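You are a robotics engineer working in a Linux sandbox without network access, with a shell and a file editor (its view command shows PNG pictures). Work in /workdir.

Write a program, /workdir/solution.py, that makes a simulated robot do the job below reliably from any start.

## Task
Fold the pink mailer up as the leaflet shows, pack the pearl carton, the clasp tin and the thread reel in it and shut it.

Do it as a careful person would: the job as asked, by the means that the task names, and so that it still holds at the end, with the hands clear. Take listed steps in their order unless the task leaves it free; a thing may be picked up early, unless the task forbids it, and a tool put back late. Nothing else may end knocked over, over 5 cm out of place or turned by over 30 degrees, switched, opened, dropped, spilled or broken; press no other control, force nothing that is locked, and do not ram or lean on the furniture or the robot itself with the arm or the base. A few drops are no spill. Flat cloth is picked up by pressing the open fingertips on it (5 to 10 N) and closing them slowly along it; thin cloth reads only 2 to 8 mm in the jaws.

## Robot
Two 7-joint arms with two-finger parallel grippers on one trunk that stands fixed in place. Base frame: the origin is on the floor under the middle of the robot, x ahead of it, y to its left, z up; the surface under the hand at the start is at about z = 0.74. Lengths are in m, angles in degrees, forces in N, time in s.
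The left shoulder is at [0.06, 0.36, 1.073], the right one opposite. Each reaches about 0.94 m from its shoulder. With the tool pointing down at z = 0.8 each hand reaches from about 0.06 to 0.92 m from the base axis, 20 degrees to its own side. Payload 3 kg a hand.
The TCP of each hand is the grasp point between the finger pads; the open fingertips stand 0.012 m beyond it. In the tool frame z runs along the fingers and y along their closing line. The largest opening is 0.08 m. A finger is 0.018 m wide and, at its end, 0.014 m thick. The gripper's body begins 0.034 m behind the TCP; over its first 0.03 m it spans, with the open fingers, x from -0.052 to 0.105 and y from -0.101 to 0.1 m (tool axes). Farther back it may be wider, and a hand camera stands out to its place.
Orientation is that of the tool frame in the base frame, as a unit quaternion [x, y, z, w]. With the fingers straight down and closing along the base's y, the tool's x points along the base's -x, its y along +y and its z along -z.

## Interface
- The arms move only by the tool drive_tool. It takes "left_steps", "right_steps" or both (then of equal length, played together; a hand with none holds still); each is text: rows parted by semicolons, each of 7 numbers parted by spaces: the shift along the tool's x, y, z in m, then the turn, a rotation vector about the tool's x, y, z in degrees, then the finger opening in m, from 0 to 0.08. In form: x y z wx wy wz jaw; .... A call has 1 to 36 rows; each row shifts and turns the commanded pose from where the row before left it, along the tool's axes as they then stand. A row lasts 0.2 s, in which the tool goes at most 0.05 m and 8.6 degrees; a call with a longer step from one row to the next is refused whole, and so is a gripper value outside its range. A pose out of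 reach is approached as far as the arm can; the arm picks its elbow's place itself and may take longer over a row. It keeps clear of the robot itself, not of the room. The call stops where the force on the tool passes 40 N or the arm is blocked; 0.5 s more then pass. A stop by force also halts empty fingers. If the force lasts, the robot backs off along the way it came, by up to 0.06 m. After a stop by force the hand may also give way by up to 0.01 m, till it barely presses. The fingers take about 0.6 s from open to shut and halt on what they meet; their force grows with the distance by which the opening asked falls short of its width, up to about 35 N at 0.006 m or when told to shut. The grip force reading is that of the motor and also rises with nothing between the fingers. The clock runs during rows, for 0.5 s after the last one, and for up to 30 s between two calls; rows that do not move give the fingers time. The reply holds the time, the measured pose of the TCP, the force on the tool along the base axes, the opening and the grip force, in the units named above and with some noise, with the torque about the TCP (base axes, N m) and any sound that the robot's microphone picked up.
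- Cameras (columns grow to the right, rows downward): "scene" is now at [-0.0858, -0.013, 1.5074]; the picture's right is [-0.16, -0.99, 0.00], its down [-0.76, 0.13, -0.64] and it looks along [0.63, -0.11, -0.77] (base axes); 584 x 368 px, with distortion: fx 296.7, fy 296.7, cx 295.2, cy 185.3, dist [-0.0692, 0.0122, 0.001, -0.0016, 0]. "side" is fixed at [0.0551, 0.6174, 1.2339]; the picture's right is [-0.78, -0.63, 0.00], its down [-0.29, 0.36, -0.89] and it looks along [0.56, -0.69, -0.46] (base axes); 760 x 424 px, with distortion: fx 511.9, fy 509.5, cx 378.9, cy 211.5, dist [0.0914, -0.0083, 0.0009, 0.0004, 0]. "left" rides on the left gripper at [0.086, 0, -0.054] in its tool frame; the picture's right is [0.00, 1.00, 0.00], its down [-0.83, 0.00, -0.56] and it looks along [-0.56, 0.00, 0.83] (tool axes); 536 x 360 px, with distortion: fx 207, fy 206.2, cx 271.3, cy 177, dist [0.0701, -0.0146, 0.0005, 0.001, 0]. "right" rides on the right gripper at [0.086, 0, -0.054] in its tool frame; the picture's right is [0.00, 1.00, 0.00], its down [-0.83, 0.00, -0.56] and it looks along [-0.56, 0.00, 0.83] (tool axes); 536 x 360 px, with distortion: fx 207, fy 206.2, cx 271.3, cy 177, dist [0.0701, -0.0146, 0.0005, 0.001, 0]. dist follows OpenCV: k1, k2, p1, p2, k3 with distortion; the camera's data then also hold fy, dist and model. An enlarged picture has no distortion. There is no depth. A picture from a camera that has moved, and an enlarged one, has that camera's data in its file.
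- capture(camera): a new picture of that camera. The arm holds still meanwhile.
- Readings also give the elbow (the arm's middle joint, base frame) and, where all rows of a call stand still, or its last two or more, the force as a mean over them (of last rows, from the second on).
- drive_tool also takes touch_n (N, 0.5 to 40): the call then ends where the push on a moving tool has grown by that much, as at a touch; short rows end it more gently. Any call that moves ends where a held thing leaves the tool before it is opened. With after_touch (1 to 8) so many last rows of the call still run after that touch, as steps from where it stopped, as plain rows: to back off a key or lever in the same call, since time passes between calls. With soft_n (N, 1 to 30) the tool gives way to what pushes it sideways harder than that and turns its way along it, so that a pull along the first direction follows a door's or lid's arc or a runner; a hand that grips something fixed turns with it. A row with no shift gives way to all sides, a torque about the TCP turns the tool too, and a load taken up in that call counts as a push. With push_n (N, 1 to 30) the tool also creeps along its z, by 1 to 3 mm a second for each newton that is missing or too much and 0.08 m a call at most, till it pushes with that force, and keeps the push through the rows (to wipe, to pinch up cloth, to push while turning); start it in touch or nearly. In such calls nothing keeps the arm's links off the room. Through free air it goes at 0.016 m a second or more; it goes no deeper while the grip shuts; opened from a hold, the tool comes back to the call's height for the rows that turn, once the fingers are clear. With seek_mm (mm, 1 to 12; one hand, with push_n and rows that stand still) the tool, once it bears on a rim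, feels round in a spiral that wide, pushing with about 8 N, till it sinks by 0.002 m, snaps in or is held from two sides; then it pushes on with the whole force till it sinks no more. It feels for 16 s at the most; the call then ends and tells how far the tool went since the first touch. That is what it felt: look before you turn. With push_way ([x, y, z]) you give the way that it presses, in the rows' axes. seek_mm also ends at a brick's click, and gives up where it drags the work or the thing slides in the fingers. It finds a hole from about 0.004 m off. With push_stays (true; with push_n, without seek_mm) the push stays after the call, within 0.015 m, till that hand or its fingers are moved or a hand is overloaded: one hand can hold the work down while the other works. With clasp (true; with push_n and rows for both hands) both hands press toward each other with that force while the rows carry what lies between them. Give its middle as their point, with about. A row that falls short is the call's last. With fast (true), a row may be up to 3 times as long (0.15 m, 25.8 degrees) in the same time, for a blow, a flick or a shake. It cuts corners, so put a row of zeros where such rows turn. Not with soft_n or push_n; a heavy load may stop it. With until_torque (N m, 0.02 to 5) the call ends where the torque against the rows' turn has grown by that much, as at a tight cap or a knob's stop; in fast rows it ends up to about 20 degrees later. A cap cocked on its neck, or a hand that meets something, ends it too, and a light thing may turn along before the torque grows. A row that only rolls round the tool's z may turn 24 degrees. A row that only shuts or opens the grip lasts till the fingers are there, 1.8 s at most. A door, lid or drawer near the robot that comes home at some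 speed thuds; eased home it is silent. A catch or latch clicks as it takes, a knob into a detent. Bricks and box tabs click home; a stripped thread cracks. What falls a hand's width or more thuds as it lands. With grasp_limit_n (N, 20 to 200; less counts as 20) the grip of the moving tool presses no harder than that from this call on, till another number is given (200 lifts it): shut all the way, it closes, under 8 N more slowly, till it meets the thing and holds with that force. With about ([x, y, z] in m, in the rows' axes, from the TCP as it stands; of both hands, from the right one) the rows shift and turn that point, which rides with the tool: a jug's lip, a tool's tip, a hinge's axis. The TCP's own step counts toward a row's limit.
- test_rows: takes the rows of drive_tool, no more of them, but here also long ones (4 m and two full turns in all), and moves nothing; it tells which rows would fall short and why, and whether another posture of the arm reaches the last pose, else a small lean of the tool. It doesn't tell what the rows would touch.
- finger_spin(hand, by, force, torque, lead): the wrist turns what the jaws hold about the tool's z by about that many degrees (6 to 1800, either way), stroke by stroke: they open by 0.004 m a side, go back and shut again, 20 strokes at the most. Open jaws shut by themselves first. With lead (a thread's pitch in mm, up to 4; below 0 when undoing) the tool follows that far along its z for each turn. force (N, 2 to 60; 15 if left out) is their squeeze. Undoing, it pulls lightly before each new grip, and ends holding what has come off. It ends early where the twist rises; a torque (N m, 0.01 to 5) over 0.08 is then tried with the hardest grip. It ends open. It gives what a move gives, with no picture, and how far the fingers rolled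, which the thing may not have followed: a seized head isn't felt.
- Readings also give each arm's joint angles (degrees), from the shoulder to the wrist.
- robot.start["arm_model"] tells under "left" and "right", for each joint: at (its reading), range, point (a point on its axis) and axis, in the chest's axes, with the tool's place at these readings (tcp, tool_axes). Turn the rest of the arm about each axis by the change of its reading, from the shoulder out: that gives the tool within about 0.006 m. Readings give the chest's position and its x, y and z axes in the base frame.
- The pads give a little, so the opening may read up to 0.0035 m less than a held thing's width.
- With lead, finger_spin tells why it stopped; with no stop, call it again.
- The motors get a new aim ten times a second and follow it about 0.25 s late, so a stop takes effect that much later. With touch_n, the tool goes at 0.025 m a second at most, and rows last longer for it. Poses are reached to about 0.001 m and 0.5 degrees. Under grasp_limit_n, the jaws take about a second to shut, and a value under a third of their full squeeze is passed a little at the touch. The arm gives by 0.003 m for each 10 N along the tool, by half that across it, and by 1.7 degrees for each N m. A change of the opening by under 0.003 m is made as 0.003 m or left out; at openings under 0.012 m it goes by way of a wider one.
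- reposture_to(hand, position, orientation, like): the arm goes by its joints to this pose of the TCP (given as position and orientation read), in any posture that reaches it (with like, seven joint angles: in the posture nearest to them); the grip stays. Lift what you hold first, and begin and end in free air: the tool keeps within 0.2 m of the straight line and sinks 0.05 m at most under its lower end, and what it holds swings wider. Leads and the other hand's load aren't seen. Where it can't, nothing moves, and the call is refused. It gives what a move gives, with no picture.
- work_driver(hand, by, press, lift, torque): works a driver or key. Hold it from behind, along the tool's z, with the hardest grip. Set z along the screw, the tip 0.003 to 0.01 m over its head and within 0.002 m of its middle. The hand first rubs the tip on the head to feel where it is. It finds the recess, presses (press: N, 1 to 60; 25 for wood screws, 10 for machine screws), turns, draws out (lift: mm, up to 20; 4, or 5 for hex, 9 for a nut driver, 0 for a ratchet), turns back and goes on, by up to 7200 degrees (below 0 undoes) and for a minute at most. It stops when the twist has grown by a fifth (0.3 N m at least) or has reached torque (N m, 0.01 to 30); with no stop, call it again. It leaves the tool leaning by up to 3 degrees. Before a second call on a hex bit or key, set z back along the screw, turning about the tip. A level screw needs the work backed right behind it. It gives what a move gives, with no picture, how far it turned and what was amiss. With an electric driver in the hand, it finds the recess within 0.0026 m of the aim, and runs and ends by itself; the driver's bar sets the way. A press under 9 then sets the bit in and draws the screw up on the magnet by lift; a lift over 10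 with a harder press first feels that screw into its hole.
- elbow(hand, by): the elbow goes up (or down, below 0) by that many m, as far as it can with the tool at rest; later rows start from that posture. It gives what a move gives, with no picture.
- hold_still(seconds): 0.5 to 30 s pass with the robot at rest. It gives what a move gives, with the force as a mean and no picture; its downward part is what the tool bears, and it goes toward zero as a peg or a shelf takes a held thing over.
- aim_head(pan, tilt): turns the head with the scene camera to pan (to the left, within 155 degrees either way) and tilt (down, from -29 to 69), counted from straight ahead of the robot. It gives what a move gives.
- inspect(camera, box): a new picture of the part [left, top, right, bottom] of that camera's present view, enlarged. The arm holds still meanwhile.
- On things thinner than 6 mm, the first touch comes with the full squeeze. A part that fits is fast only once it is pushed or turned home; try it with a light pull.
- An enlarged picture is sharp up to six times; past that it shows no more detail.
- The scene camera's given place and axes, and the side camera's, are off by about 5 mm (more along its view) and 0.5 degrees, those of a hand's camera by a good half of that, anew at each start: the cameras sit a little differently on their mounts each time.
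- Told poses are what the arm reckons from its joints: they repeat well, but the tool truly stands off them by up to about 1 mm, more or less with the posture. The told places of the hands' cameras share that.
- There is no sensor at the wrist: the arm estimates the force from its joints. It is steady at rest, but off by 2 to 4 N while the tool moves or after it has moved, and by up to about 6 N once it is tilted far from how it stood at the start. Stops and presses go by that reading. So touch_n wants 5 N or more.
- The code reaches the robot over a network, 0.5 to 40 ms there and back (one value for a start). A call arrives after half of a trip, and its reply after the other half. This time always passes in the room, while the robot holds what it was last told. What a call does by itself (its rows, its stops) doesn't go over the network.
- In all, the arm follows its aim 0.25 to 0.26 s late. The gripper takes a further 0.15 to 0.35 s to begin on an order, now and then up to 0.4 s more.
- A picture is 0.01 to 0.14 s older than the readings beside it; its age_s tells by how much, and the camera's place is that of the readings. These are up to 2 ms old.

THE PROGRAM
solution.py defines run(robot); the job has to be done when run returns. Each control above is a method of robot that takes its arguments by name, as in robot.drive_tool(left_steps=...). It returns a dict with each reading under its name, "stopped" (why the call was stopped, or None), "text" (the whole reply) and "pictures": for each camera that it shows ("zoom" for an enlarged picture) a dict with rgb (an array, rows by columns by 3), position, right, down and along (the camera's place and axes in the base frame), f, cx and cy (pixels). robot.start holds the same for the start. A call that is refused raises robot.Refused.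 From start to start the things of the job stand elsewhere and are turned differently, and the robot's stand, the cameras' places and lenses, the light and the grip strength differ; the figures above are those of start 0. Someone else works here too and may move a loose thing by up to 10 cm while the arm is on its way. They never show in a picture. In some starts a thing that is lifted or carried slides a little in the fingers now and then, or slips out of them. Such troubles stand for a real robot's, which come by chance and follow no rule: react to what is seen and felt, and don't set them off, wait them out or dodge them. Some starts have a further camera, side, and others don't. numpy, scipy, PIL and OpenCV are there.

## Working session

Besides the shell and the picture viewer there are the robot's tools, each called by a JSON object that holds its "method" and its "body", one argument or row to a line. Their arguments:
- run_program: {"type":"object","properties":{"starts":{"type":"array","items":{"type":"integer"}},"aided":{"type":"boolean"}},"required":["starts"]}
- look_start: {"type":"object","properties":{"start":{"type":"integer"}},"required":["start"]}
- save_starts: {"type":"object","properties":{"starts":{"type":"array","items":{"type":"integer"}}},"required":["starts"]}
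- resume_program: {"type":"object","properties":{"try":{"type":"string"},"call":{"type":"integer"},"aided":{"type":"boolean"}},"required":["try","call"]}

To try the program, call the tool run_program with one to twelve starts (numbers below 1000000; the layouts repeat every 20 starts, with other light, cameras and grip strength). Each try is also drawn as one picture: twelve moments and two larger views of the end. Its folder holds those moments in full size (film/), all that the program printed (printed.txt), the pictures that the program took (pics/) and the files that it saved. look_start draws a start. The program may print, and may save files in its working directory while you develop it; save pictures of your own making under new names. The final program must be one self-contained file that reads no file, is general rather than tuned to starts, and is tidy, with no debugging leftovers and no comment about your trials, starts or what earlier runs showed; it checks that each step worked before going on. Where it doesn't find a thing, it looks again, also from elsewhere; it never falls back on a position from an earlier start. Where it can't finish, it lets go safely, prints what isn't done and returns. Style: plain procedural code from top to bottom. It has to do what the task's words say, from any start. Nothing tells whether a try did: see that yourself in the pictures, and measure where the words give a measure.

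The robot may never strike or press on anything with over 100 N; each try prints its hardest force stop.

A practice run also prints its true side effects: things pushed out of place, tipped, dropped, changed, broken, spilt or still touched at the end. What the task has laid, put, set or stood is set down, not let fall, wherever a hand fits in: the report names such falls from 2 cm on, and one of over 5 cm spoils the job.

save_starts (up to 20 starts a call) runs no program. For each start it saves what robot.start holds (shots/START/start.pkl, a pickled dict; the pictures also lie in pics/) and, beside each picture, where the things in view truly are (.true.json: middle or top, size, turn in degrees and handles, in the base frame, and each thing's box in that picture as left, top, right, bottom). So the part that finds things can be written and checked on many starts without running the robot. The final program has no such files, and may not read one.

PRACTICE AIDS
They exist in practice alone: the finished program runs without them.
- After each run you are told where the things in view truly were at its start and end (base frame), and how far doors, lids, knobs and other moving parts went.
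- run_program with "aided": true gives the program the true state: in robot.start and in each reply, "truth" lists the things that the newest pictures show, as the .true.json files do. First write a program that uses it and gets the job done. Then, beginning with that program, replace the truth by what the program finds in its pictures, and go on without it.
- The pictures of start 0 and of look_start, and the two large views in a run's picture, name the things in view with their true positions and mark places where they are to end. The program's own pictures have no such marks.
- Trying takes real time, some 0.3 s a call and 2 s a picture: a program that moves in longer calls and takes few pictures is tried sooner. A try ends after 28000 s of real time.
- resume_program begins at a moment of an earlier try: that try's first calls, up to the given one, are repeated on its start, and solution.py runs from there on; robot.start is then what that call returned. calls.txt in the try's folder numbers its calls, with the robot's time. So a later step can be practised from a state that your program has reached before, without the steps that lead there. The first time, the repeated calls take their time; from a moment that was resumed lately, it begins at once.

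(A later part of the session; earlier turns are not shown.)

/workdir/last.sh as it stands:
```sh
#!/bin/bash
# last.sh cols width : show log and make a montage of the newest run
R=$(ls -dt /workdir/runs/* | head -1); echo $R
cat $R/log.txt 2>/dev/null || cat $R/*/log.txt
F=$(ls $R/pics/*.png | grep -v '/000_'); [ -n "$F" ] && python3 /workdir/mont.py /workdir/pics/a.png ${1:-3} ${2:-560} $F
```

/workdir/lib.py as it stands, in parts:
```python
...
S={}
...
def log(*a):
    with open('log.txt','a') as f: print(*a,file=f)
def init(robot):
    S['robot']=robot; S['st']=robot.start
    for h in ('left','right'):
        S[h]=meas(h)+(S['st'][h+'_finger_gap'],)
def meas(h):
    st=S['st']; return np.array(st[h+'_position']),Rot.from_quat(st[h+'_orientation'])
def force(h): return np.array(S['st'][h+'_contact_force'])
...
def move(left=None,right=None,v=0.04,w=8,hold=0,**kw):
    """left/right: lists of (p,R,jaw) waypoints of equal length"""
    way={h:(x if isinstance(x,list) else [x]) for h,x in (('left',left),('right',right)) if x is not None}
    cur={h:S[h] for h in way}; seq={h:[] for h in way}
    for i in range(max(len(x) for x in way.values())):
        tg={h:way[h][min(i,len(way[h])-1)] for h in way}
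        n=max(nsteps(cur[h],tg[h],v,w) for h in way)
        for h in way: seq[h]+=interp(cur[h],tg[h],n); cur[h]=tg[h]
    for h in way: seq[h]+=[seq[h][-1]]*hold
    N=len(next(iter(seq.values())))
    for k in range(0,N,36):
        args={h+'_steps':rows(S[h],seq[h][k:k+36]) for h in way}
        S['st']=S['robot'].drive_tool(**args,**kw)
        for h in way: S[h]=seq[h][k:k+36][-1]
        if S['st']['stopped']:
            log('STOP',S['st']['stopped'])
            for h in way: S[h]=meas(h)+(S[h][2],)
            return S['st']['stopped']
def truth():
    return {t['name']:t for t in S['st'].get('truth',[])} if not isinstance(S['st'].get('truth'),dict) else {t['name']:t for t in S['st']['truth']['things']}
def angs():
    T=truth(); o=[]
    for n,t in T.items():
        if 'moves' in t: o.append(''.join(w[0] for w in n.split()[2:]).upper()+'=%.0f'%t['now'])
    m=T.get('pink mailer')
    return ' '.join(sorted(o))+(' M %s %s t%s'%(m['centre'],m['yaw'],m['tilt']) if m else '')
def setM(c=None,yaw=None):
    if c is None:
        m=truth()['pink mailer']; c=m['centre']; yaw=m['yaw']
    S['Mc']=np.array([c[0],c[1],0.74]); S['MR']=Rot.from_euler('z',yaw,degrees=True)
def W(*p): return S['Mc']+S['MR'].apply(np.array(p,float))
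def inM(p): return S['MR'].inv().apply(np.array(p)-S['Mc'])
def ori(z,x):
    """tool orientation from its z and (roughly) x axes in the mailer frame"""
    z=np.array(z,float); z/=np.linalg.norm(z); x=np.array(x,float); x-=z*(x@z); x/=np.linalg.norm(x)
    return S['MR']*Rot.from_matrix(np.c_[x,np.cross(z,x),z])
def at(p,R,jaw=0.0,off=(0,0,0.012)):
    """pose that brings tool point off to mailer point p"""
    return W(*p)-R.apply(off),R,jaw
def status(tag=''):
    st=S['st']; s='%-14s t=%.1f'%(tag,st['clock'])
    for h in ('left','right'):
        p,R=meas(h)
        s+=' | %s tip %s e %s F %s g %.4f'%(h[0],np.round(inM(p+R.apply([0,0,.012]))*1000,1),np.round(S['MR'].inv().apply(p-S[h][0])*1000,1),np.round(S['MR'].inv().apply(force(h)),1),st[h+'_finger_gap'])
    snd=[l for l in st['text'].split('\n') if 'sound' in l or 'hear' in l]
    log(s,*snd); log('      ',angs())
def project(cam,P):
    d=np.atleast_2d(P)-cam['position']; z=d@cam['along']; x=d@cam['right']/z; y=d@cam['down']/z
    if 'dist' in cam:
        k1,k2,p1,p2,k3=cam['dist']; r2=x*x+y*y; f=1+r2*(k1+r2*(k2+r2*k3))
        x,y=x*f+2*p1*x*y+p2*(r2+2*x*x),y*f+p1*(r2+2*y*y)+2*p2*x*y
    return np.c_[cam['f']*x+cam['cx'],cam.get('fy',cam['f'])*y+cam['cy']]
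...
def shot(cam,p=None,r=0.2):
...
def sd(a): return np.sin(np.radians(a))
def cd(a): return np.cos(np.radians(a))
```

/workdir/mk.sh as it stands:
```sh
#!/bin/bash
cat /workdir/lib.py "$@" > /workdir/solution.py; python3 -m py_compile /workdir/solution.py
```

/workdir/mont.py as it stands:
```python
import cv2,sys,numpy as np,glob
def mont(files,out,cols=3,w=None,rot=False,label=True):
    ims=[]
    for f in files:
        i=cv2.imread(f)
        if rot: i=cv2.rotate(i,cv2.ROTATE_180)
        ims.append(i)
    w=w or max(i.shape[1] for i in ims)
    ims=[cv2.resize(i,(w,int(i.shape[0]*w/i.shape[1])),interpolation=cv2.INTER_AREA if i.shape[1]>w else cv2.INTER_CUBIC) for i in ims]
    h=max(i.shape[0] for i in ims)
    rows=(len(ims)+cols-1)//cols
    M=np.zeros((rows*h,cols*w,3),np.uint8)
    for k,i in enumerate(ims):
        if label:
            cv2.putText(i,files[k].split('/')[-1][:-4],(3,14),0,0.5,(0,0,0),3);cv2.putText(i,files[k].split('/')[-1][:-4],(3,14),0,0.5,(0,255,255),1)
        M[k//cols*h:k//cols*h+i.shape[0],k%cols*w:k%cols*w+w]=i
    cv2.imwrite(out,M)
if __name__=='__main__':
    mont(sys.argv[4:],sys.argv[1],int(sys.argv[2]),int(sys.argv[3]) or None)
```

```bash
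cd /workdir; ./last.sh 4 400 | paste - - | sed -E 's/\| r tip.*g 0.0000//; s/ g 0.0000//; s/(L[A-Z]*|R[A-Z]*|BW|TF)=-?0 //g'
```

```text
/workdir/runs/005_start0	start          t=0.0 | l tip [-51.8  79.8 331.6] e [0. 0. 0.] F [0. 0. 0.] g 0.0800 | r tip [390.  -85.1 235.4] e [0. 0. 0.] F [0. 0. 0.] g 0.0800
       M [0.509, 0.07, 0.741] -86.0 t0	down           t=4.9 | l tip [ -44.9 -129.7    0.5] e [0.1 0.3 0.1] F [-3.2 -0.3 -0.5] 
       FW=0 M [0.51, 0.07, 0.741] -86.0 t0	i -0.0010      t=5.6 | l tip [ -45.1 -126.8    0.2] e [-0.1  0.1 -0.2] F [-1.7 -1.5 -1.5] 
       FW=0 M [0.51, 0.07, 0.741] -86.0 t0	i 0.0000       t=6.3 | l tip [ -45.  -125.8   -0.1] e [ 0.   0.1 -0.5] F [-2.9  0.4 -1.9] 
       FW=0 M [0.51, 0.07, 0.741] -86.0 t0	i 0.0005       t=7.1 | l tip [ -44.8 -124.9    0.2] e [ 0.2  0.6 -0.2] F [-3.1 -0.4 -1.7] 
       FW=0 M [0.51, 0.07, 0.741] -86.0 t0	i 0.0010       t=7.8 | l tip [ -44.9 -125.     0.1] e [ 0.2  0.  -0.3] F [-3.1 -0.4 -1.7] 
       FW=0 M [0.51, 0.07, 0.741] -86.0 t0	i 0.0015       t=8.5 | l tip [ -44.5 -124.3    0. ] e [ 0.5  0.2 -0.4] F [-1.7 -0.9  0.2] 
       FW=0 M [0.51, 0.07, 0.741] -86.0 t0	engage         t=9.8 | l tip [ -45.4 -124.6    0.4] e [-0.4 -0.1  0. ] F [-1.3  0.1  0.2] 
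       FW=-0 M [0.51, 0.07, 0.741] -86.0 t0	at 20          t=11.3 | l tip [ -45.3 -120.7   21.2] e [-0.2  0.5  0. ] F [-3.5 -1.3 -0.7] 
       FW=0 M [0.51, 0.07, 0.741] -86.0 t0	released       t=13.2 | l tip [ -45.2 -195.5   21.1] e [-0.1  0.7 -0.1] F [-3.   0.   1.2] 
       FW=0 M [0.51, 0.07, 0.741] -86.0 t0	engage         t=15.5 | l tip [ -45.6 -123.6    0.2] e [-0.5  0.9 -0.2] F [-1.7 -1.  -0.1] 
       FW=0 M [0.511, 0.07, 0.741] -86.0 t0	at 20          t=17.0 | l tip [ -45.4 -120.3   20.3] e [-0.3  0.8 -1. ] F [-4.5 -0.1 -1.3] 
       FW=0 M [0.511, 0.07, 0.741] -86.0 t0	at 40          t=18.5 | l tip [ -44.9 -110.4   39.1] e [0.1 0.2 0.1] F [-4.3 -0.3 -0.8] 
       FW=0 M [0.511, 0.07, 0.741] -86.0 t0	at 45          t=20.0 | l tip [ -44.6 -106.2   42.5] e [ 0.4  0.9 -0. ] F [-3.2 -1.3  0.1] 
       FW=0 M [0.511, 0.07, 0.741] -86.0 t0	released       t=22.0 | l tip [ -45.  -181.3   42.2] e [ 0.   0.8 -0.3] F [-3.   0.   0.7] 
       FW=0 M [0.511, 0.07, 0.741] -86.0 t0	STOP stopped in row 2 (left hand): the force on the tool passed its limit at 40 N (the readings are from after the stop); the commanded pose is now the measured one
engage         t=24.6 | l tip [ -44.9 -124.5    0. ] e [ 0.1  0.  -0.4] F [-3.4 -1.2  0.3] 	       FW=0 M [0.511, 0.07, 0.742] -86.0 t0
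at 20          t=26.1 | l tip [ -44.8 -120.9   21.6] e [0.3 0.3 0.3] F [-2.4  1.2 -1.5] 	       FW=0 M [0.511, 0.07, 0.742] -86.0 t0
at 40          t=27.6 | l tip [ -45.1 -109.9   38.4] e [-0.1  0.7 -0.6] F [-5.  -1.1 -0.7] 	       FW=0 M [0.511, 0.07, 0.742] -86.0 t0
at 60          t=29.1 | l tip [-45.1 -93.6  51.4] e [-0.   0.6  0.4] F [-2.6 -1.  -0.1] 	       FW=0 M [0.511, 0.07, 0.742] -86.0 t0
at 70          t=30.6 | l tip [-45.1 -83.7  54.6] e [-0.   0.8  0.2] F [-1.8 -2.2  1.4] 	       FW=0 M [0.511, 0.07, 0.742] -86.0 t0
released       t=32.5 | l tip [ -45.1 -158.8   54.4] e [-0.1  0.7  0. ] F [-0.4  0.  -0.3] 	       FW=0 M [0.511, 0.07, 0.742] -86.0 t0
STOP stopped in row 2 (left hand): the force on the tool passed its limit at 64 N (the readings are from after the stop); the commanded pose is now the measured one	engage         t=35.1 | l tip [ -45.3 -124.7    0.6] e [-0.3 -0.2  0.2] F [-2.4 -0.9  0. ] 
       FW=0 M [0.512, 0.07, 0.742] -86.0 t0	at 20          t=36.6 | l tip [ -45.  -121.3   21.8] e [-0.1 -0.2  0.5] F [-3.6 -1.7 -0.6] 
       FW=0 M [0.512, 0.07, 0.742] -86.0 t0	at 40          t=38.1 | l tip [ -44.9 -111.    39.3] e [ 0.  -0.4  0.3] F [-3.3 -1.9  0.6] 
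       FW=0 M [0.512, 0.07, 0.742] -86.0 t0	at 60          t=39.6 | l tip [-44.8 -94.2  51.3] e [0.1 0.  0.3] F [-3.3 -2.3  2.3] 
       FW=0 M [0.512, 0.07, 0.742] -86.0 t0	at 80          t=41.1 | l tip [-45.4 -74.2  55.7] e [-0.5 -0.4 -0. ] F [-0.8  0.4  0.2] 
       FW=0 M [0.512, 0.07, 0.742] -86.0 t0	at 90          t=42.7 | l tip [-44.9 -63.3  55.4] e [ 0.1 -0.3  0.4] F [-4.3 -1.   1.7] 
       FW=0 M [0.512, 0.07, 0.742] -86.0 t0	released       t=44.6 | l tip [ -45.4 -138.1   55.1] e [-0.4 -0.2  0.1] F [-2.7 -0.7  0.6] 
       FW=0 M [0.513, 0.07, 0.742] -86.0 t0	engage         t=46.8 | l tip [ -45.1 -125.     0.7] e [-0.1 -0.6  0.3] F [-4.9  0.2  0.6] 
       FW=0 M [0.513, 0.07, 0.742] -86.0 t0	at 20          t=48.4 | l tip [ -45.1 -121.1   21.5] e [-0.2  0.   0.2] F [-2.7 -1.  -0.4] 
       FW=0 M [0.513, 0.07, 0.742] -86.0 t0	at 40          t=49.9 | l tip [ -44.7 -110.3   39.1] e [0.3 0.3 0.1] F [-3.4 -1.2  0.4] 
       FW=0 M [0.513, 0.07, 0.742] -86.0 t0	at 60          t=51.4 | l tip [-45.  -93.8  52.1] e [-0.1  0.3  1.1] F [-3.1 -0.2  0.5] 
       FW=0 M [0.513, 0.07, 0.742] -86.0 t0	at 80          t=52.9 | l tip [-45.6 -73.7  55.4] e [-0.7  0.  -0.3] F [-2.8  0.2  0.2] 
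       FW=0 M [0.513, 0.07, 0.742] -86.0 t0	at 100         t=54.4 | l tip [-45.4 -54.9  53. ] e [-0.4  0.4  0. ] F [-4.3 -0.1  1.4] 
       FW=0 M [0.513, 0.07, 0.742] -86.0 t0	at 110         t=55.9 | l tip [-45.4 -46.4  51.8] e [-0.5  0.2  0.9] F [-2.   0.3 -1. ] 
       FW=0 M [0.513, 0.07, 0.742] -86.0 t0	released       t=59.6 | l tip [ -45.7 -139.3   55.7] e [-0.7  0.2  0.7] F [-2.6 -1.6 -0.8] 
       FW=0 M [0.513, 0.07, 0.742] -86.0 t0	engage         t=61.8 | l tip [ -44.9 -123.9    0.9] e [0.1 0.6 0.5] F [-4.2 -2.   1.3] 
       FW=0 M [0.513, 0.07, 0.742] -86.0 t0	at 20          t=63.3 | l tip [ -45.2 -120.5   21.8] e [-0.2  0.6  0.5] F [-4.8  0.9 -0.9] 
       FW=0 M [0.513, 0.07, 0.742] -86.0 t0	at 40          t=64.8 | l tip [ -45.2 -111.    39.1] e [-0.2 -0.4  0.1] F [-3.2  0.5 -0.7] 
       FW=0 M [0.513, 0.07, 0.742] -86.0 t0	at 60          t=66.3 | l tip [-45.  -93.8  51.2] e [-0.1  0.4  0.2] F [-2.4 -2.1 -2. ] 
       FW=0 M [0.513, 0.07, 0.742] -86.0 t0	at 80          t=67.9 | l tip [-45.3 -73.8  56.3] e [-0.4 -0.   0.6] F [-3.2  0.   0. ] 
       FW=0 M [0.513, 0.07, 0.742] -86.0 t0	at 100         t=69.4 | l tip [-45.3 -55.   53.5] e [-0.3  0.4  0.5] F [-2.3 -0.1  0.7] 
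       FW=0 M [0.513, 0.07, 0.742] -86.0 t0	at 120         t=70.9 | l tip [-45.6 -38.1  47.7] e [-0.6  0.1  0.5] F [-2.8 -1.8  0.6] 
       FW=0 M [0.513, 0.07, 0.742] -86.0 t0	at 130         t=72.4 | l tip [-45.6 -30.3  42.7] e [-0.6  0.4  0.4] F [-3.1 -0.9  1.3] 
       FW=0 M [0.513, 0.07, 0.742] -86.0 t0	released       t=76.0 | l tip [ -45.  -139.3   55.3] e [-0.   0.2  0.3] F [-4.4  0.7  0.1] 
       FW=0 M [0.513, 0.07, 0.742] -86.0 t0	engage         t=78.4 | l tip [ -45.6 -124.2    0.5] e [-0.6  0.3  0.1] F [-2.7 -0.1  0.2] 
       FW=0 M [0.513, 0.07, 0.742] -86.0 t0	at 20          t=80.0 | l tip [ -45.6 -120.1   21.5] e [-0.6  1.1  0.2] F [-1.6  0.5 -0.4] 
       FW=0 M [0.513, 0.07, 0.742] -86.0 t0	at 40          t=81.5 | l tip [ -45.2 -110.2   39.4] e [-0.2  0.4  0.4] F [-4.3  0.3  1. ] 
       FW=0 M [0.513, 0.07, 0.742] -86.0 t0	at 60          t=83.0 | l tip [-45.  -93.7  51.3] e [-0.   0.5  0.3] F [-5.2  1.4 -0.1] 
       FW=0 M [0.513, 0.07, 0.742] -86.0 t0	at 80          t=84.5 | l tip [-44.9 -73.1  56.4] e [0.1 0.7 0.7] F [-4.3 -1.2 -2.2] 
       FW=0 M [0.513, 0.07, 0.742] -86.0 t0	at 100         t=86.0 | l tip [-45.8 -54.6  53.4] e [-0.8  0.7  0.4] F [-4.6 -2.9 -1.4] 
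       FW=0 M [0.513, 0.07, 0.742] -86.0 t0	at 120         t=87.5 | l tip [-45.6 -37.1  47.9] e [-0.6  1.1  0.7] F [-2.5  0.8 -0.7] 
       FW=0 M [0.513, 0.07, 0.742] -86.0 t0	at 140         t=89.0 | l tip [-45.2 -23.9  36.4] e [-0.2  0.2  0.4] F [-3.7 -0.4  1. ] 
       FW=0 M [0.513, 0.07, 0.742] -86.0 t0	at 150         t=90.5 | l tip [-45.1 -18.1  29.3] e [-0.1  0.6  0.5] F [-4.2 -0.1 -0.7] 
       FW=0 M [0.513, 0.07, 0.742] -86.0 t0	released       t=94.2 | l tip [ -44.9 -138.7   55.7] e [0.1 0.8 0.7] F [-3.5 -0.8 -0.4] 
       FW=0 M [0.513, 0.07, 0.742] -86.0 t0	
```

View /workdir/pics/a.png

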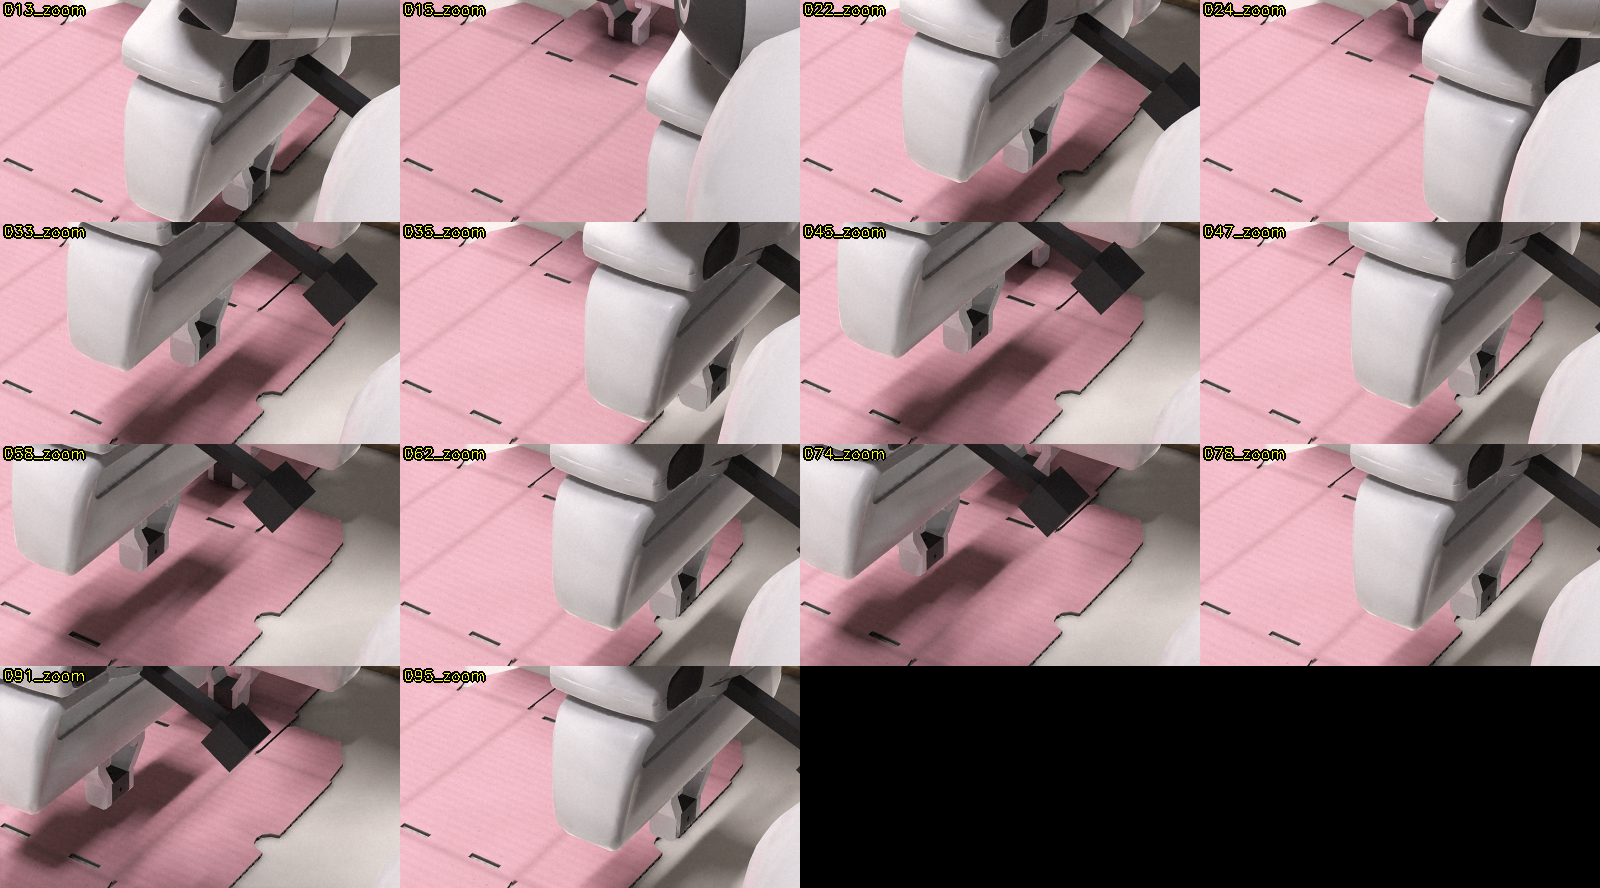

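```bash
cd /workdir; python3 - <<'E'
s=open('lib.py').read()
a=s.index('def angs'); b=s.index('def setM')
s=s[:a]+'''def angs():
    T=truth(); o=[]
    for n,t in T.items():
        if 'moves' in t and abs(t['now'])>0.7: o.append(''.join(w[0] for w in n.split()[2:]).upper()+'=%.0f'%t['now'])
    m=T.get('pink mailer')
    if m:
        c=inM(m['centre'])*1000
        o.append('M(%.0f %.0f %.0f y%.0f t%s)'%(*c,(m['yaw']-S['MR'].as_euler('zyx',degrees=True)[0]+180)%360-180,m['tilt']))
    return ' '.join(sorted(o))
'''+s[b:]
a=s.index('def status'); b=s.index('def project')
s=s[:a]+'''def status(tag='',hands='lr'):
    st=S['st']; s='%-9s'%tag
    for h in ('left','right'):
        if h[0] not in hands: continue
        p,R=meas(h)
        s+=' %s[%.1f %.1f %.1f] F[%.0f %.0f %.0f]'%(h[0],*inM(p+R.apply([0,0,.012]))*1000,*S['MR'].inv().apply(force(h)))
        if st[h+'_finger_gap']>0.0005: s+=' g%.1f'%(st[h+'_finger_gap']*1000)
    snd=[l for l in st['text'].split('\\n') if 'sound' in l or 'hear' in l or 'click' in l]
    log(s,angs(),*snd)
'''+s[b:]
s=s.replace("log('STOP',S['st']['stopped'])","log('STOP',S['st']['stopped'][:90])")
open('lib.py','w').write(s)
E
cat > exp/e3.py <<'E'
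def run(robot):
    init(robot); setM()
    Rl=ori([0,0,-1],[0,-1,0]); Rr=ori([0,0,-1],[1,0,0])
    X=-0.045; L=0.063
    def P(th,i):
        return at((X,-0.054-(L*cd(th)+0.0015*sd(th))-0.009+i,max(0.0003,L*sd(th)-0.008*min(1,th/90)**2)),Rl)
    move(left=at((X,-0.135,0.08),Rl),right=at((0.135,0,0.08),Rr))
    move(left=at((X,-0.135,0.01),Rl),right=at((0.135,0,0.01),Rr),v=0.02)
    move(left=P(0,-0.004),right=at((0.135,0,-0.003),Rr),v=0.002); status('down')
    for i in (0,0.001,0.002,0.003,0.004,0.005):
        move(left=P(0,i),hold=2); status('i %.4f'%i)
    shot('left'); robot.inspect(camera='left',box=[200,130,340,230])
    for th in (2,4,8,12,16,20,30,40):
        move(left=P(th,0.005),v=0.003); status('th %d'%th)
    shot('side',(0,-0.06,0.03),0.13)
E
./mk.sh exp/e3.py
```

```text
(no output)
```

{"method": "run_program", "body": {
  "starts": [0],
  "aided": true
}}

```text
start 0: the program ran to its end; ended at 21 s after 20 calls; force stops 0; side effects: mailer right side is still touched; picture: runs/006_start0/film.png
truly, at the start (base frame, m): pink mailer middle [0.509, 0.07, 0.741], turned -86.0 degrees; pearl carton middle [0.628, -0.228, 0.759], turned -80.0 degrees; pink mailer inside top [0.513, 0.07, 0.743], turned -86.0 degrees; clasp tin middle [0.549, -0.242, 0.758], turned -84.0 degrees; thread reel middle [0.469, -0.242, 0.758], turned -84.0 degrees; beige project board middle [0.549, -0.237, 0.745], turned -84.0 degrees; pink mailer right inner wall middle [0.522, -0.119, 0.741], turned to 0.0 degrees (shut 90.0, open 0.0); pink mailer back wall middle [0.595, 0.075, 0.741], turned to -0.0 degrees (shut 90.0, open 0.0); pink mailer left back ear middle [0.586, 0.184, 0.741], turned to 0.0 degrees (shut 90.0, open 0.0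); pink mailer right wall top middle [0.52, -0.085, 0.741], turned to 0.0 degrees (shut 90.0, open 0.0); pink mailer left lid wing middle [0.672, 0.181, 0.741], turned to 0.0 degrees (shut 90.0, open 0.0); pink mailer left outer wall middle [0.501, 0.189, 0.741], turned to -0.0 degrees (shut 90.0, open 0.0); pink mailer lid middle [0.678, 0.081, 0.741], turned to -0.0 degrees (shut 90.0, open 0.0); teal t-shirt middle [0.706, -0.462, 0.776], its own corners (two of the hem, then the upper outer ends) [[0.71, -0.541, 0.745], [0.702, -0.469, 0.745], [0.804, -0.412, 0.745], [0.629, -0.516, 0.745]], the middle of its top edge [0.729, -0.378, 0.749], 20% lying open; pink mailer left wall top middle [0.499, 0.224, 0.741], turned to 0.0 degrees (shut 90.0, open 0.0); pink mailer right front ear middle [0.433, -0.045, 0.741], turned to -0.0 degrees (shut 90.0, open 0.0)
truly, at the end (base frame, m): pink mailer middle [0.513, 0.071, 0.741], turned -87.0 degrees; pearl carton middle [0.628, -0.228, 0.759], turned -80.0 degrees; pink mailer inside top [0.517, 0.071, 0.743], turned -87.0 degrees; clasp tin middle [0.549, -0.242, 0.758], turned -84.0 degrees; thread reel middle [0.469, -0.242, 0.758], turned -84.0 degrees; pink mailer right outer wall middle [0.519, -0.049, 0.741], turned to -0.0 degrees (shut 90.0, open 0.0); pink mailer right wall top middle [0.521, -0.084, 0.741], turned to 0.2 degrees (shut 90.0, open 0.0); pink mailer right inner wall middle [0.523, -0.118, 0.742], turned to -0.0 degrees (shut 90.0, open 0.0); pink mailer front wall middle [0.428, 0.066, 0.742], turned to 1.3 degrees (shut 90.0, open 0.0); pink mailer left front ear middle [0.423, 0.175, 0.742], turned to -0.0 degrees (shut 90.0, open 0.0); pink mailer right back ear middle [0.602, -0.033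, 0.742], turned to 0.4 degrees (shut 90.0, open 0.0); pink mailer right front ear middle [0.434, -0.042, 0.742], turned to 0.3 degrees (shut 90.0, open 0.0); pink mailer left outer wall middle [0.507, 0.191, 0.742], turned to 0.0 degrees (shut 90.0, open 0.0); pink mailer back wall middle [0.598, 0.075, 0.741], turned to -0.0 degrees (shut 90.0, open 0.0); pink mailer left wall top middle [0.505, 0.225, 0.742], turned to -0.0 degrees (shut 90.0, open 0.0); pink mailer right lid wing middle [0.687, -0.02, 0.742], turned to 0.4 degrees (shut 90.0, open 0.0)
truly, parts that move: pink mailer right inner wall turns from 90 (shut) to 0 (open) degrees: 0 at the start, 0 to 0 on the way, -0 at the end; pink mailer back wall turns from 90 (shut) to 0 (open) degrees: -0 at the start, -0 to -0 on the way, -0 at the end; pink mailer left back ear turns from 90 (shut) to 0 (open) degrees: 0 at the start, 0 to 0 on the way, 0 at the end; pink mailer right wall top turns from 90 (shut) to 0 (open) degrees: 0 at the start, 0 to 0.2 on the way, 0.2 at the end; pink mailer left lid wing turns from 90 (shut) to 0 (open) degrees: 0 at the start, 0 to 0 on the way, 0 at the end; pink mailer left outer wall turns from 90 (shut) to 0 (open) degrees: -0 at the start, -0 to -0 on the way, 0 at the end; pink mailer lid turns from 90 (shut) to 0 (open) degrees: -0 at the start, -0 to -0 on the way, -0 at the end; pink mailer left wall top turns from 90 (shut) to 0 (open) degrees: 0 at the start, 0 to 0 on the way, -0 at the end
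```

```bash
cd /workdir; ./last.sh 3 500
```

```text
/workdir/runs/006_start0
down      l[-44.9 -129.7 0.0] F[-3 -0 -1] r[135.2 0.3 2.8] F[3 -4 12] M(0 1 1 y0 t0)
i 0.0000  l[-45.0 -126.1 0.2] F[-3 -2 -2] r[135.2 0.3 2.8] F[4 -4 14] M(0 1 1 y0 t0)
i 0.0010  l[-44.8 -125.4 0.2] F[-4 -3 -1] r[135.2 0.3 2.8] F[4 -4 14] M(0 1 1 y0 t0)
i 0.0020  l[-44.8 -124.3 0.0] F[-4 -2 -1] r[135.1 0.4 2.8] F[4 -3 14] M(0 1 1 y0 t0)
i 0.0030  l[-44.7 -123.8 0.0] F[-5 -3 -1] r[135.0 0.6 2.8] F[3 -3 14] M(0 1 1 y0 t0)
i 0.0040  l[-45.3 -121.5 0.1] F[-5 -2 1] r[134.5 1.1 2.8] F[3 -2 13] M(-1 3 1 y-1 t0)
i 0.0050  l[-45.2 -121.2 0.1] F[-5 -3 1] r[134.5 1.1 2.8] F[3 -2 13] M(-1 3 1 y-1 t0)
th 2      l[-45.1 -120.7 1.6] F[-2 -1 -2] r[134.4 1.3 2.8] F[2 -1 12] FW=1 M(-1 4 2 y-1 t0)
th 4      l[-45.0 -120.8 3.8] F[-3 -1 -3] r[134.4 1.3 2.8] F[2 -2 13] FW=2 M(-1 4 2 y-1 t0)
th 8      l[-44.7 -120.3 8.4] F[-3 1 -0] r[134.4 1.3 2.8] F[2 -1 12] FW=1 M(-1 4 2 y-1 t0)
th 12     l[-44.5 -119.7 12.3] F[-4 2 1] r[134.4 1.3 2.8] F[2 -1 12] FW=1 M(-1 4 1 y-1 t0)
th 16     l[-45.2 -118.9 16.6] F[-4 1 -1] r[134.4 1.3 2.8] F[2 -2 13] FW=1 M(-1 4 1 y-1 t0)
th 20     l[-44.9 -117.6 21.2] F[-4 0 -0] r[134.4 1.3 2.8] F[2 -2 14] FW=1 M(-1 4 1 y-1 t0)
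th 30     l[-44.8 -113.2 31.1] F[-4 -0 -2] r[134.4 1.3 2.8] F[2 -2 13] FW=1 M(-1 4 1 y-1 t0)
th 40     l[-44.8 -106.9 39.0] F[-2 -1 1] r[134.4 1.3 2.8] F[3 -1 13] FW=1 M(-1 4 1 y-1 t0)
```

View /workdir/pics/a.png

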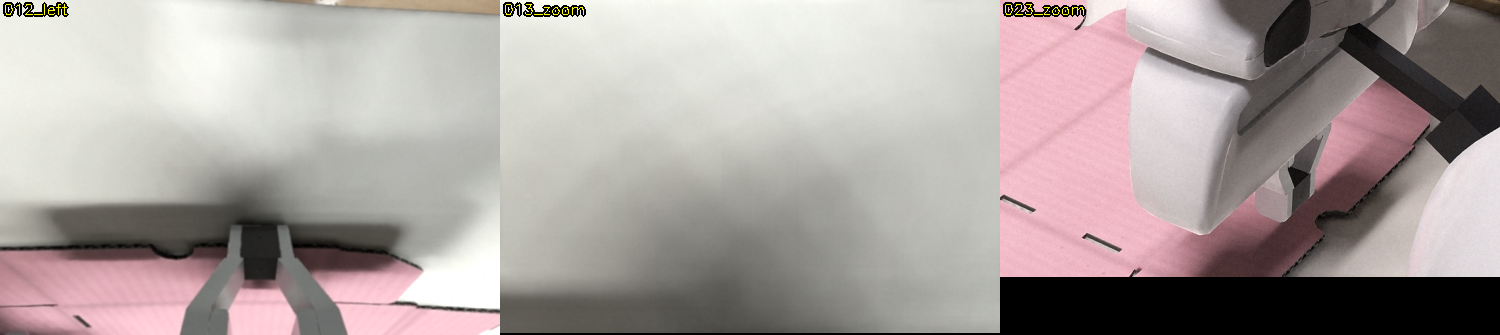

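```bash
cd /workdir; cat > exp/e3.py <<'E'
def run(robot):
    init(robot); setM()
    Rl=ori([0,0,-1],[0,-1,0]); Rr=ori([0,0,-1],[0.001,1,0])
    X=-0.035; L=0.063
    def P(th,i):
        if th<=90: return at((X,-0.054-(L*cd(th)+0.0015*sd(th))-0.009+i,max(0.0003,L*sd(th)-0.008*min(1,th/90)**2)),Rl)
        r=0.052
        return at((X,-0.054-(r*cd(th)+0.0015*sd(th))-0.009,r*sd(th)+0.0015-0.0015*cd(th)),Rl)
    move(right=at((0.2,0.1,0.2),ori([0,0,-1],[1,0,0]),0.08))
    move(left=at((X,-0.135,0.08),Rl),right=at((0.0,0.16,0.08),Rr,0.08))
    move(left=at((X,-0.135,0.01),Rl),right=at((0.0,0.16,0.01),Rr,0.08),v=0.02)
    move(left=P(0,-0.004),right=at((0.0,0.16,-0.003),Rr,0.08),v=0.002); status('down')
    for i in (0.001,0.002,0.003,0.004):
        move(left=P(0,i),hold=2); status('i %.4f'%i)
    for th in (2,4,8,12,20):
        move(left=P(th,0.004),v=0.003); status('th %d'%th)
    for a,tgt in ((20,30),(30,60),(60,90),(90,110),(110,130),(130,155)):
        if a>20:
            a=truth()['pink mailer front wall']['now']
            move(left=[P(a,-0.01),P(a,0.004)],v=0.004); status('engage','l')
        move(left=[P(t,0.004) for t in np.arange(a,tgt+0.1,2.5)[1:]],hold=2); status('at %d'%tgt,'l')
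        if tgt>90: move(left=[P(t,0) for t in np.linspace(tgt,90,6)]); status('back90','l')
        p=S['left']; move(left=(p[0]+S['MR'].apply([0,-0.06,0]),p[1],0),v=0.01); status('released','')
        S['st']=robot.hold_still(seconds=4); status('later','')
        shot('side',(0,-0.06,0.03),0.13)
E
./mk.sh exp/e3.py
```

```text
(no output)
```

{"method": "run_program", "body": {
  "starts": [0],
  "aided": true
}}

```text
start 0: the program ran to its end; ended at 133 s after 49 calls; force stops 0; side effects: mailer lid is still touched; picture: runs/007_start0/film.png
truly, at the start (base frame, m): pink mailer middle [0.509, 0.07, 0.741], turned -86.0 degrees; pearl carton middle [0.628, -0.228, 0.759], turned -80.0 degrees; pink mailer inside top [0.513, 0.07, 0.743], turned -86.0 degrees; clasp tin middle [0.549, -0.242, 0.758], turned -84.0 degrees; thread reel middle [0.469, -0.242, 0.758], turned -84.0 degrees; beige project board middle [0.549, -0.237, 0.745], turned -84.0 degrees; pink mailer right inner wall middle [0.522, -0.119, 0.741], turned to 0.0 degrees (shut 90.0, open 0.0); pink mailer back wall middle [0.595, 0.075, 0.741], turned to -0.0 degrees (shut 90.0, open 0.0); pink mailer left back ear middle [0.586, 0.184, 0.741], turned to 0.0 degrees (shut 90.0, open 0.0); pink mailer right wall top middle [0.52, -0.085, 0.741], turned to 0.0 degrees (shut 90.0, open 0.0); pink mailer left lid wing middle [0.672, 0.181, 0.741], turned to 0.0 degrees (shut 90.0, open 0.0); pink mailer left outer wall middle [0.501, 0.189, 0.741], turned to -0.0 degrees (shut 90.0, open 0.0); pink mailer lid middle [0.678, 0.081, 0.741], turned to -0.0 degrees (shut 90.0, open 0.0); teal t-shirt middle [0.706, -0.462, 0.776], its own corners (two of the hem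, then the upper outer ends) [[0.71, -0.541, 0.745], [0.702, -0.469, 0.745], [0.804, -0.412, 0.745], [0.629, -0.516, 0.745]], the middle of its top edge [0.729, -0.378, 0.749], 20% lying open; pink mailer left wall top middle [0.499, 0.224, 0.741], turned to 0.0 degrees (shut 90.0, open 0.0); pink mailer right front ear middle [0.433, -0.045, 0.741], turned to -0.0 degrees (shut 90.0, open 0.0)
truly, at the end (base frame, m): pink mailer middle [0.511, 0.07, 0.742], turned -86.0 degrees; pearl carton middle [0.628, -0.228, 0.759], turned -80.0 degrees; pink mailer inside top [0.515, 0.07, 0.743], turned -86.0 degrees; clasp tin middle [0.549, -0.242, 0.758], turned -84.0 degrees; thread reel middle [0.469, -0.242, 0.758], turned -84.0 degrees; pink mailer lid middle [0.68, 0.081, 0.741], turned to 0.1 degrees (shut 90.0, open 0.0); pink mailer back wall middle [0.597, 0.075, 0.742], turned to -0.1 degrees (shut 90.0, open 0.0); pink mailer tuck flap middle [0.76, 0.086, 0.741], turned to 0.0 degrees (shut 90.0, open 0.0); pink mailer left lid wing middle [0.674, 0.181, 0.742], turned to 0.0 degrees (shut 90.0, open 0.0); pink mailer right lid wing middle [0.687, -0.019, 0.742], turned to 0.0 degrees (shut 90.0, open 0.0); pink mailer front wall middle [0.426, 0.064, 0.742], turned to 0.0 degrees (shut 90.0, open 0.0); pink mailer left back ear middle [0.588, 0.184, 0.742], turned to 0.0 degrees (shut 90.0, open 0.0); pink mailer right back ear middle [0.602, -0.033, 0.742], turned to 0.0 degrees (shut 90.0, open 0.0); pink mailer left front ear middle [0.42, 0.173, 0.742], turned to -0.0 degrees (shut 90.0, open 0.0); pink mailer right front ear middle [0.434, -0.044, 0.742], turned to -0.0 degrees (shut 90.0, open 0.0); pink mailer left outer wall middle [0.503, 0.19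, 0.742], turned to 0.0 degrees (shut 90.0, open 0.0)
truly, parts that move: pink mailer right inner wall turns from 90 (shut) to 0 (open) degrees: 0 at the start, 0 to 0 on the way, 0 at the end; pink mailer back wall turns from 90 (shut) to 0 (open) degrees: -0 at the start, -0.2 to 1.8 on the way, -0.1 at the end; pink mailer left back ear turns from 90 (shut) to 0 (open) degrees: 0 at the start, 0 to 0 on the way, 0 at the end; pink mailer right wall top turns from 90 (shut) to 0 (open) degrees: 0 at the start, 0 to 0 on the way, 0 at the end; pink mailer left lid wing turns from 90 (shut) to 0 (open) degrees: 0 at the start, 0 to 0 on the way, 0 at the end; pink mailer left outer wall turns from 90 (shut) to 0 (open) degrees: -0 at the start, -0 to -0 on the way, 0 at the end; pink mailer lid turns from 90 (shut) to 0 (open) degrees: -0 at the start, -0 to 1.8 on the way, 0.1 at the end; pink mailer left wall top turns from 90 (shut) to 0 (open) degrees: 0 at the start, 0 to 0 on the way, -0 at the end
```

```bash
cd /workdir; ./last.sh 3 400
```

```text
/workdir/runs/007_start0
down      l[-35.0 -129.0 1.2] F[-5 1 -0] r[-0.7 159.9 2.9] F[0 -3 9] g80.0 M(0 0 2 y0 t0)
i 0.0010  l[-35.6 -124.5 0.9] F[-3 -3 -1] r[-0.7 160.4 2.9] F[-1 -1 9] g80.0 M(0 1 2 y0 t0)
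i 0.0020  l[-35.5 -124.2 1.0] F[-4 -3 -1] r[-0.8 160.5 2.6] F[-1 -0 9] g80.0 M(0 1 2 y0 t0)
i 0.0030  l[-35.1 -123.6 0.8] F[-3 -5 -1] r[-0.5 161.1 2.9] F[-1 1 8] g80.0 M(0 2 2 y0 t0)
i 0.0040  l[-35.6 -122.8 0.4] F[-2 -5 -2] r[-0.3 161.5 2.9] F[-1 2 8] g80.0 M(0 2 2 y0 t0)
th 2      l[-35.2 -122.9 2.5] F[-3 -7 -2] r[-0.3 161.6 2.9] F[-1 3 8] g80.0 M(0 2 2 y0 t1)
th 4      l[-35.0 -123.0 4.3] F[-4 -4 -2] r[-0.2 161.7 2.9] F[-1 3 8] g80.0 M(0 2 3 y0 t1)
th 8      l[-35.0 -122.5 9.2] F[-4 -4 1] r[-0.1 161.9 2.8] F[-1 4 7] g80.0 BW=1 L=1 M(1 3 5 y0 t2)
th 12     l[-35.3 -121.8 13.2] F[-5 -8 -1] r[-0.1 162.0 2.8] F[-1 5 7] g80.0 BW=2 L=2 M(0 3 7 y0 t4)
th 20     l[-35.2 -117.5 21.2] F[-5 -1 -0] r[-0.0 161.7 2.8] F[-0 3 8] g80.0 M(0 2 2 y0 t0)
at 30     l[-35.2 -113.6 31.2] F[-6 -2 -1] M(0 2 2 y0 t0)
released  M(0 2 2 y0 t0)
later     M(0 2 2 y0 t0)
engage    l[-35.5 -122.9 1.2] F[-5 -3 -3] M(0 2 2 y0 t0)
at 60     l[-35.1 -93.5 51.2] F[-3 0 1] M(0 2 2 y0 t0)
released  M(0 2 2 y0 t0)
later     M(0 2 2 y0 t0)
engage    l[-35.2 -123.2 1.5] F[-1 -3 0] M(0 2 2 y0 t0)
at 90     l[-35.2 -62.8 57.0] F[-3 -1 0] M(0 2 2 y0 t0)
released  M(0 2 2 y0 t0)
later     M(0 2 2 y0 t0)
engage    l[-35.0 -123.0 1.5] F[-3 -4 -1] M(0 2 2 y0 t0)
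at 110    l[-35.3 -46.8 52.4] F[-4 1 0] M(0 2 2 y0 t0)
back90    l[-35.2 -63.8 56.9] F[-0 0 -1] M(0 2 2 y0 t0)
released  M(0 2 2 y0 t0)
later     M(0 2 1 y0 t0)
engage    l[-35.1 -123.3 1.4] F[-2 -5 -0] M(0 2 2 y0 t0)
at 130    l[-34.8 -42.8 51.4] F[-4 1 -2] M(0 2 2 y0 t0)
back90    l[-35.0 -76.4 63.9] F[-4 -0 -1] M(0 2 2 y0 t0)
released  M(0 2 2 y0 t0)
later     M(0 2 2 y0 t0)
engage    l[-35.4 -133.9 8.8] F[-4 -2 1] M(0 2 2 y0 t0)
at 155    l[-35.0 -42.5 51.1] F[-4 -1 0] M(0 2 2 y0 t0)
back90    l[-35.6 -90.1 81.1] F[-4 -2 1] M(0 2 2 y0 t0)
released  M(0 2 2 y0 t0)
later     M(0 2 2 y0 t0)
```

View /workdir/pics/a.png

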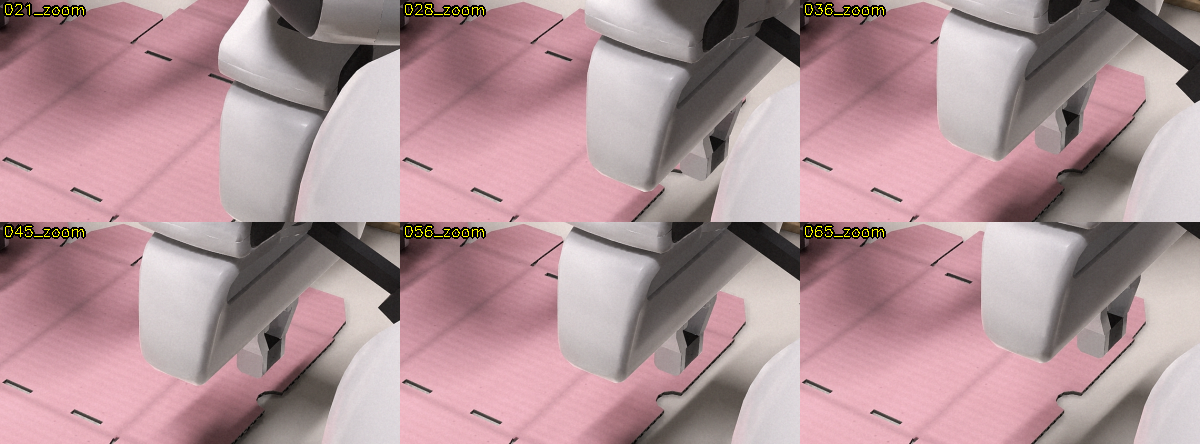

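```bash
cd /workdir; python3 - <<'E'
s=open('lib.py').read()
s=s.replace("        for h in way: S[h]=seq[h][k:k+36][-1]\n","""        for h in way: S[h]=seq[h][k:k+36][-1]
        ex=[l for l in S['st']['text'].split('\\n') if not l.startswith(('clock','left_','right_','chest','head pan','left joints allow','right joints allow','stopped in'))]
        if ex: log('NOTE',' / '.join(ex)[:260])
""")
s=s.replace("    log(s,angs(),*snd)","    log(s,angs())")
open('lib.py','w').write(s)
E
cat > exp/e3.py <<'E'
def run(robot):
    init(robot); setM()
    Rl=ori([0,0.06,-1],[-1,0,0]); Rr=ori([-0.6,0,-1],[1,0,0])
    X=-0.03; L=0.063
    # left tool y: which sign points to the front
    sg=np.sign(S['MR'].inv().apply(Rl.apply([0,1,0]))[1])
    off=(0,-sg*0.04,0.012)
    def P(th,i,dz=0):
        return at((X,-0.054-(L*cd(th)+0.0015*sd(th))+i,max(0.0005,L*sd(th)-dz)),Rl,0.08,off)
    H=lambda z: at((0.12,0.0,z),Rr,0.08,(0.009,0,0.012))
    move(right=H(0.1),left=P(0,-0.004,-0.1))
    move(left=P(0,-0.004,-0.01),right=H(0.012),v=0.02)
    move(left=P(0,-0.004,0),right=H(-0.003),v=0.002); status('down')
    for i in (0.001,0.002,0.003,0.004):
        move(left=P(0,i),hold=2); status('i %.4f'%i)
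    for th in (2,4,8,12,20):
        move(left=P(th,0.004),v=0.003); status('th %d'%th)
    a=20
    for tgt in (20,30,45,60,75,90):
        if tgt>20:
            a=truth()['pink mailer front wall']['now']
            move(left=[P(a,-0.008,0.006),P(a,0.002,0.006)],v=0.004); status('engage','l')
            move(left=[P(t,0.002,0.006) for t in np.arange(a,tgt+2.5,2.5)[1:]],hold=2); status('at %d'%tgt,'l')
        p=S['left']; move(left=(p[0]+S['MR'].apply([0,-0.01-tgt*0.0004,0]),p[1],0.08),v=0.01); status('released','')
        S['st']=robot.hold_still(seconds=4); status('later','')
        if tgt in (20,60,90): shot('side',(0,-0.06,0.03),0.13)
E
./mk.sh exp/e3.py
```

```text
(no output)
```

{"method": "run_program", "body": {
  "starts": [0],
  "aided": true
}}

```text
start 0: the program ran to its end; ended at 95 s after 38 calls; force stops 0; side effects: mailer right side is still touched; picture: runs/008_start0/film.png
truly, at the start (base frame, m): pink mailer middle [0.509, 0.07, 0.741], turned -86.0 degrees; pearl carton middle [0.628, -0.228, 0.759], turned -80.0 degrees; pink mailer inside top [0.513, 0.07, 0.743], turned -86.0 degrees; clasp tin middle [0.549, -0.242, 0.758], turned -84.0 degrees; thread reel middle [0.469, -0.242, 0.758], turned -84.0 degrees; beige project board middle [0.549, -0.237, 0.745], turned -84.0 degrees; pink mailer right inner wall middle [0.522, -0.119, 0.741], turned to 0.0 degrees (shut 90.0, open 0.0); pink mailer back wall middle [0.595, 0.075, 0.741], turned to -0.0 degrees (shut 90.0, open 0.0); pink mailer left back ear middle [0.586, 0.184, 0.741], turned to 0.0 degrees (shut 90.0, open 0.0); pink mailer right wall top middle [0.52, -0.085, 0.741], turned to 0.0 degrees (shut 90.0, open 0.0); pink mailer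 left lid wing middle [0.672, 0.181, 0.741], turned to 0.0 degrees (shut 90.0, open 0.0); pink mailer left outer wall middle [0.501, 0.189, 0.741], turned to -0.0 degrees (shut 90.0, open 0.0); pink mailer lid middle [0.678, 0.081, 0.741], turned to -0.0 degrees (shut 90.0, open 0.0); teal t-shirt middle [0.706, -0.462, 0.776], its own corners (two of the hem, then the upper outer ends) [[0.71, -0.541, 0.745], [0.702, -0.469, 0.745], [0.804, -0.412, 0.745], [0.629, -0.516, 0.745]], the middle of its top edge [0.729, -0.378, 0.749], 20% lying open; pink mailer left wall top middle [0.499, 0.224, 0.741], turned to 0.0 degrees (shut 90.0, open 0.0); pink mailer right front ear middle [0.433, -0.045, 0.741], turned to -0.0 degrees (shut 90.0, open 0.0)
truly, at the end (base frame, m): pink mailer middle [0.511, 0.07, 0.742], turned -86.0 degrees; pearl carton middle [0.628, -0.228, 0.759], turned -80.0 degrees; pink mailer inside top [0.515, 0.07, 0.743], turned -86.0 degrees; clasp tin middle [0.549, -0.242, 0.758], turned -84.0 degrees; thread reel middle [0.469, -0.242, 0.758], turned -84.0 degrees; pink mailer right outer wall middle [0.519, -0.05, 0.741], turned to -0.0 degrees (shut 90.0, open 0.0); pink mailer right wall top middle [0.521, -0.085, 0.741], turned to 0.1 degrees (shut 90.0, open 0.0); pink mailer right inner wall middle [0.523, -0.119, 0.742], turned to -0.0 degrees (shut 90.0, open 0.0); pink mailer front wall middle [0.426, 0.064, 0.742], turned to 1.0 degrees (shut 90.0, open 0.0); pink mailer right back ear middle [0.602, -0.034, 0.742], turned to 1.3 degrees (shut 90.0, open 0.0); pink mailer right front ear middle [0.434, -0.044, 0.743], turned to 1.4 degrees (shut 90.0, open 0.0); pink mailer left front ear middle [0.42, 0.173, 0.742], turned to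 -0.0 degrees (shut 90.0, open 0.0); pink mailer left outer wall middle [0.504, 0.189, 0.742], turned to -0.0 degrees (shut 90.0, open 0.0); pink mailer back wall middle [0.597, 0.075, 0.742], turned to -0.0 degrees (shut 90.0, open 0.0); pink mailer left wall top middle [0.501, 0.224, 0.742], turned to 0.0 degrees (shut 90.0, open 0.0); pink mailer right lid wing middle [0.687, -0.02, 0.742], turned to 1.4 degrees (shut 90.0, open 0.0)
truly, parts that move: pink mailer right inner wall turns from 90 (shut) to 0 (open) degrees: 0 at the start, 0 to 0 on the way, -0 at the end; pink mailer back wall turns from 90 (shut) to 0 (open) degrees: -0 at the start, -0 to -0 on the way, -0 at the end; pink mailer left back ear turns from 90 (shut) to 0 (open) degrees: 0 at the start, 0 to 0 on the way, -0 at the end; pink mailer right wall top turns from 90 (shut) to 0 (open) degrees: 0 at the start, 0 to 0.1 on the way, 0.1 at the end; pink mailer left lid wing turns from 90 (shut) to 0 (open) degrees: 0 at the start, 0 to 0 on the way, 0 at the end; pink mailer left outer wall turns from 90 (shut) to 0 (open) degrees: -0 at the start, -0 to -0 on the way, -0 at the end; pink mailer lid turns from 90 (shut) to 0 (open) degrees: -0 at the start, -0 to -0 on the way, -0 at the end; pink mailer left wall top turns from 90 (shut) to 0 (open) degrees: 0 at the start, 0 to 0 on the way, 0 at the end
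```

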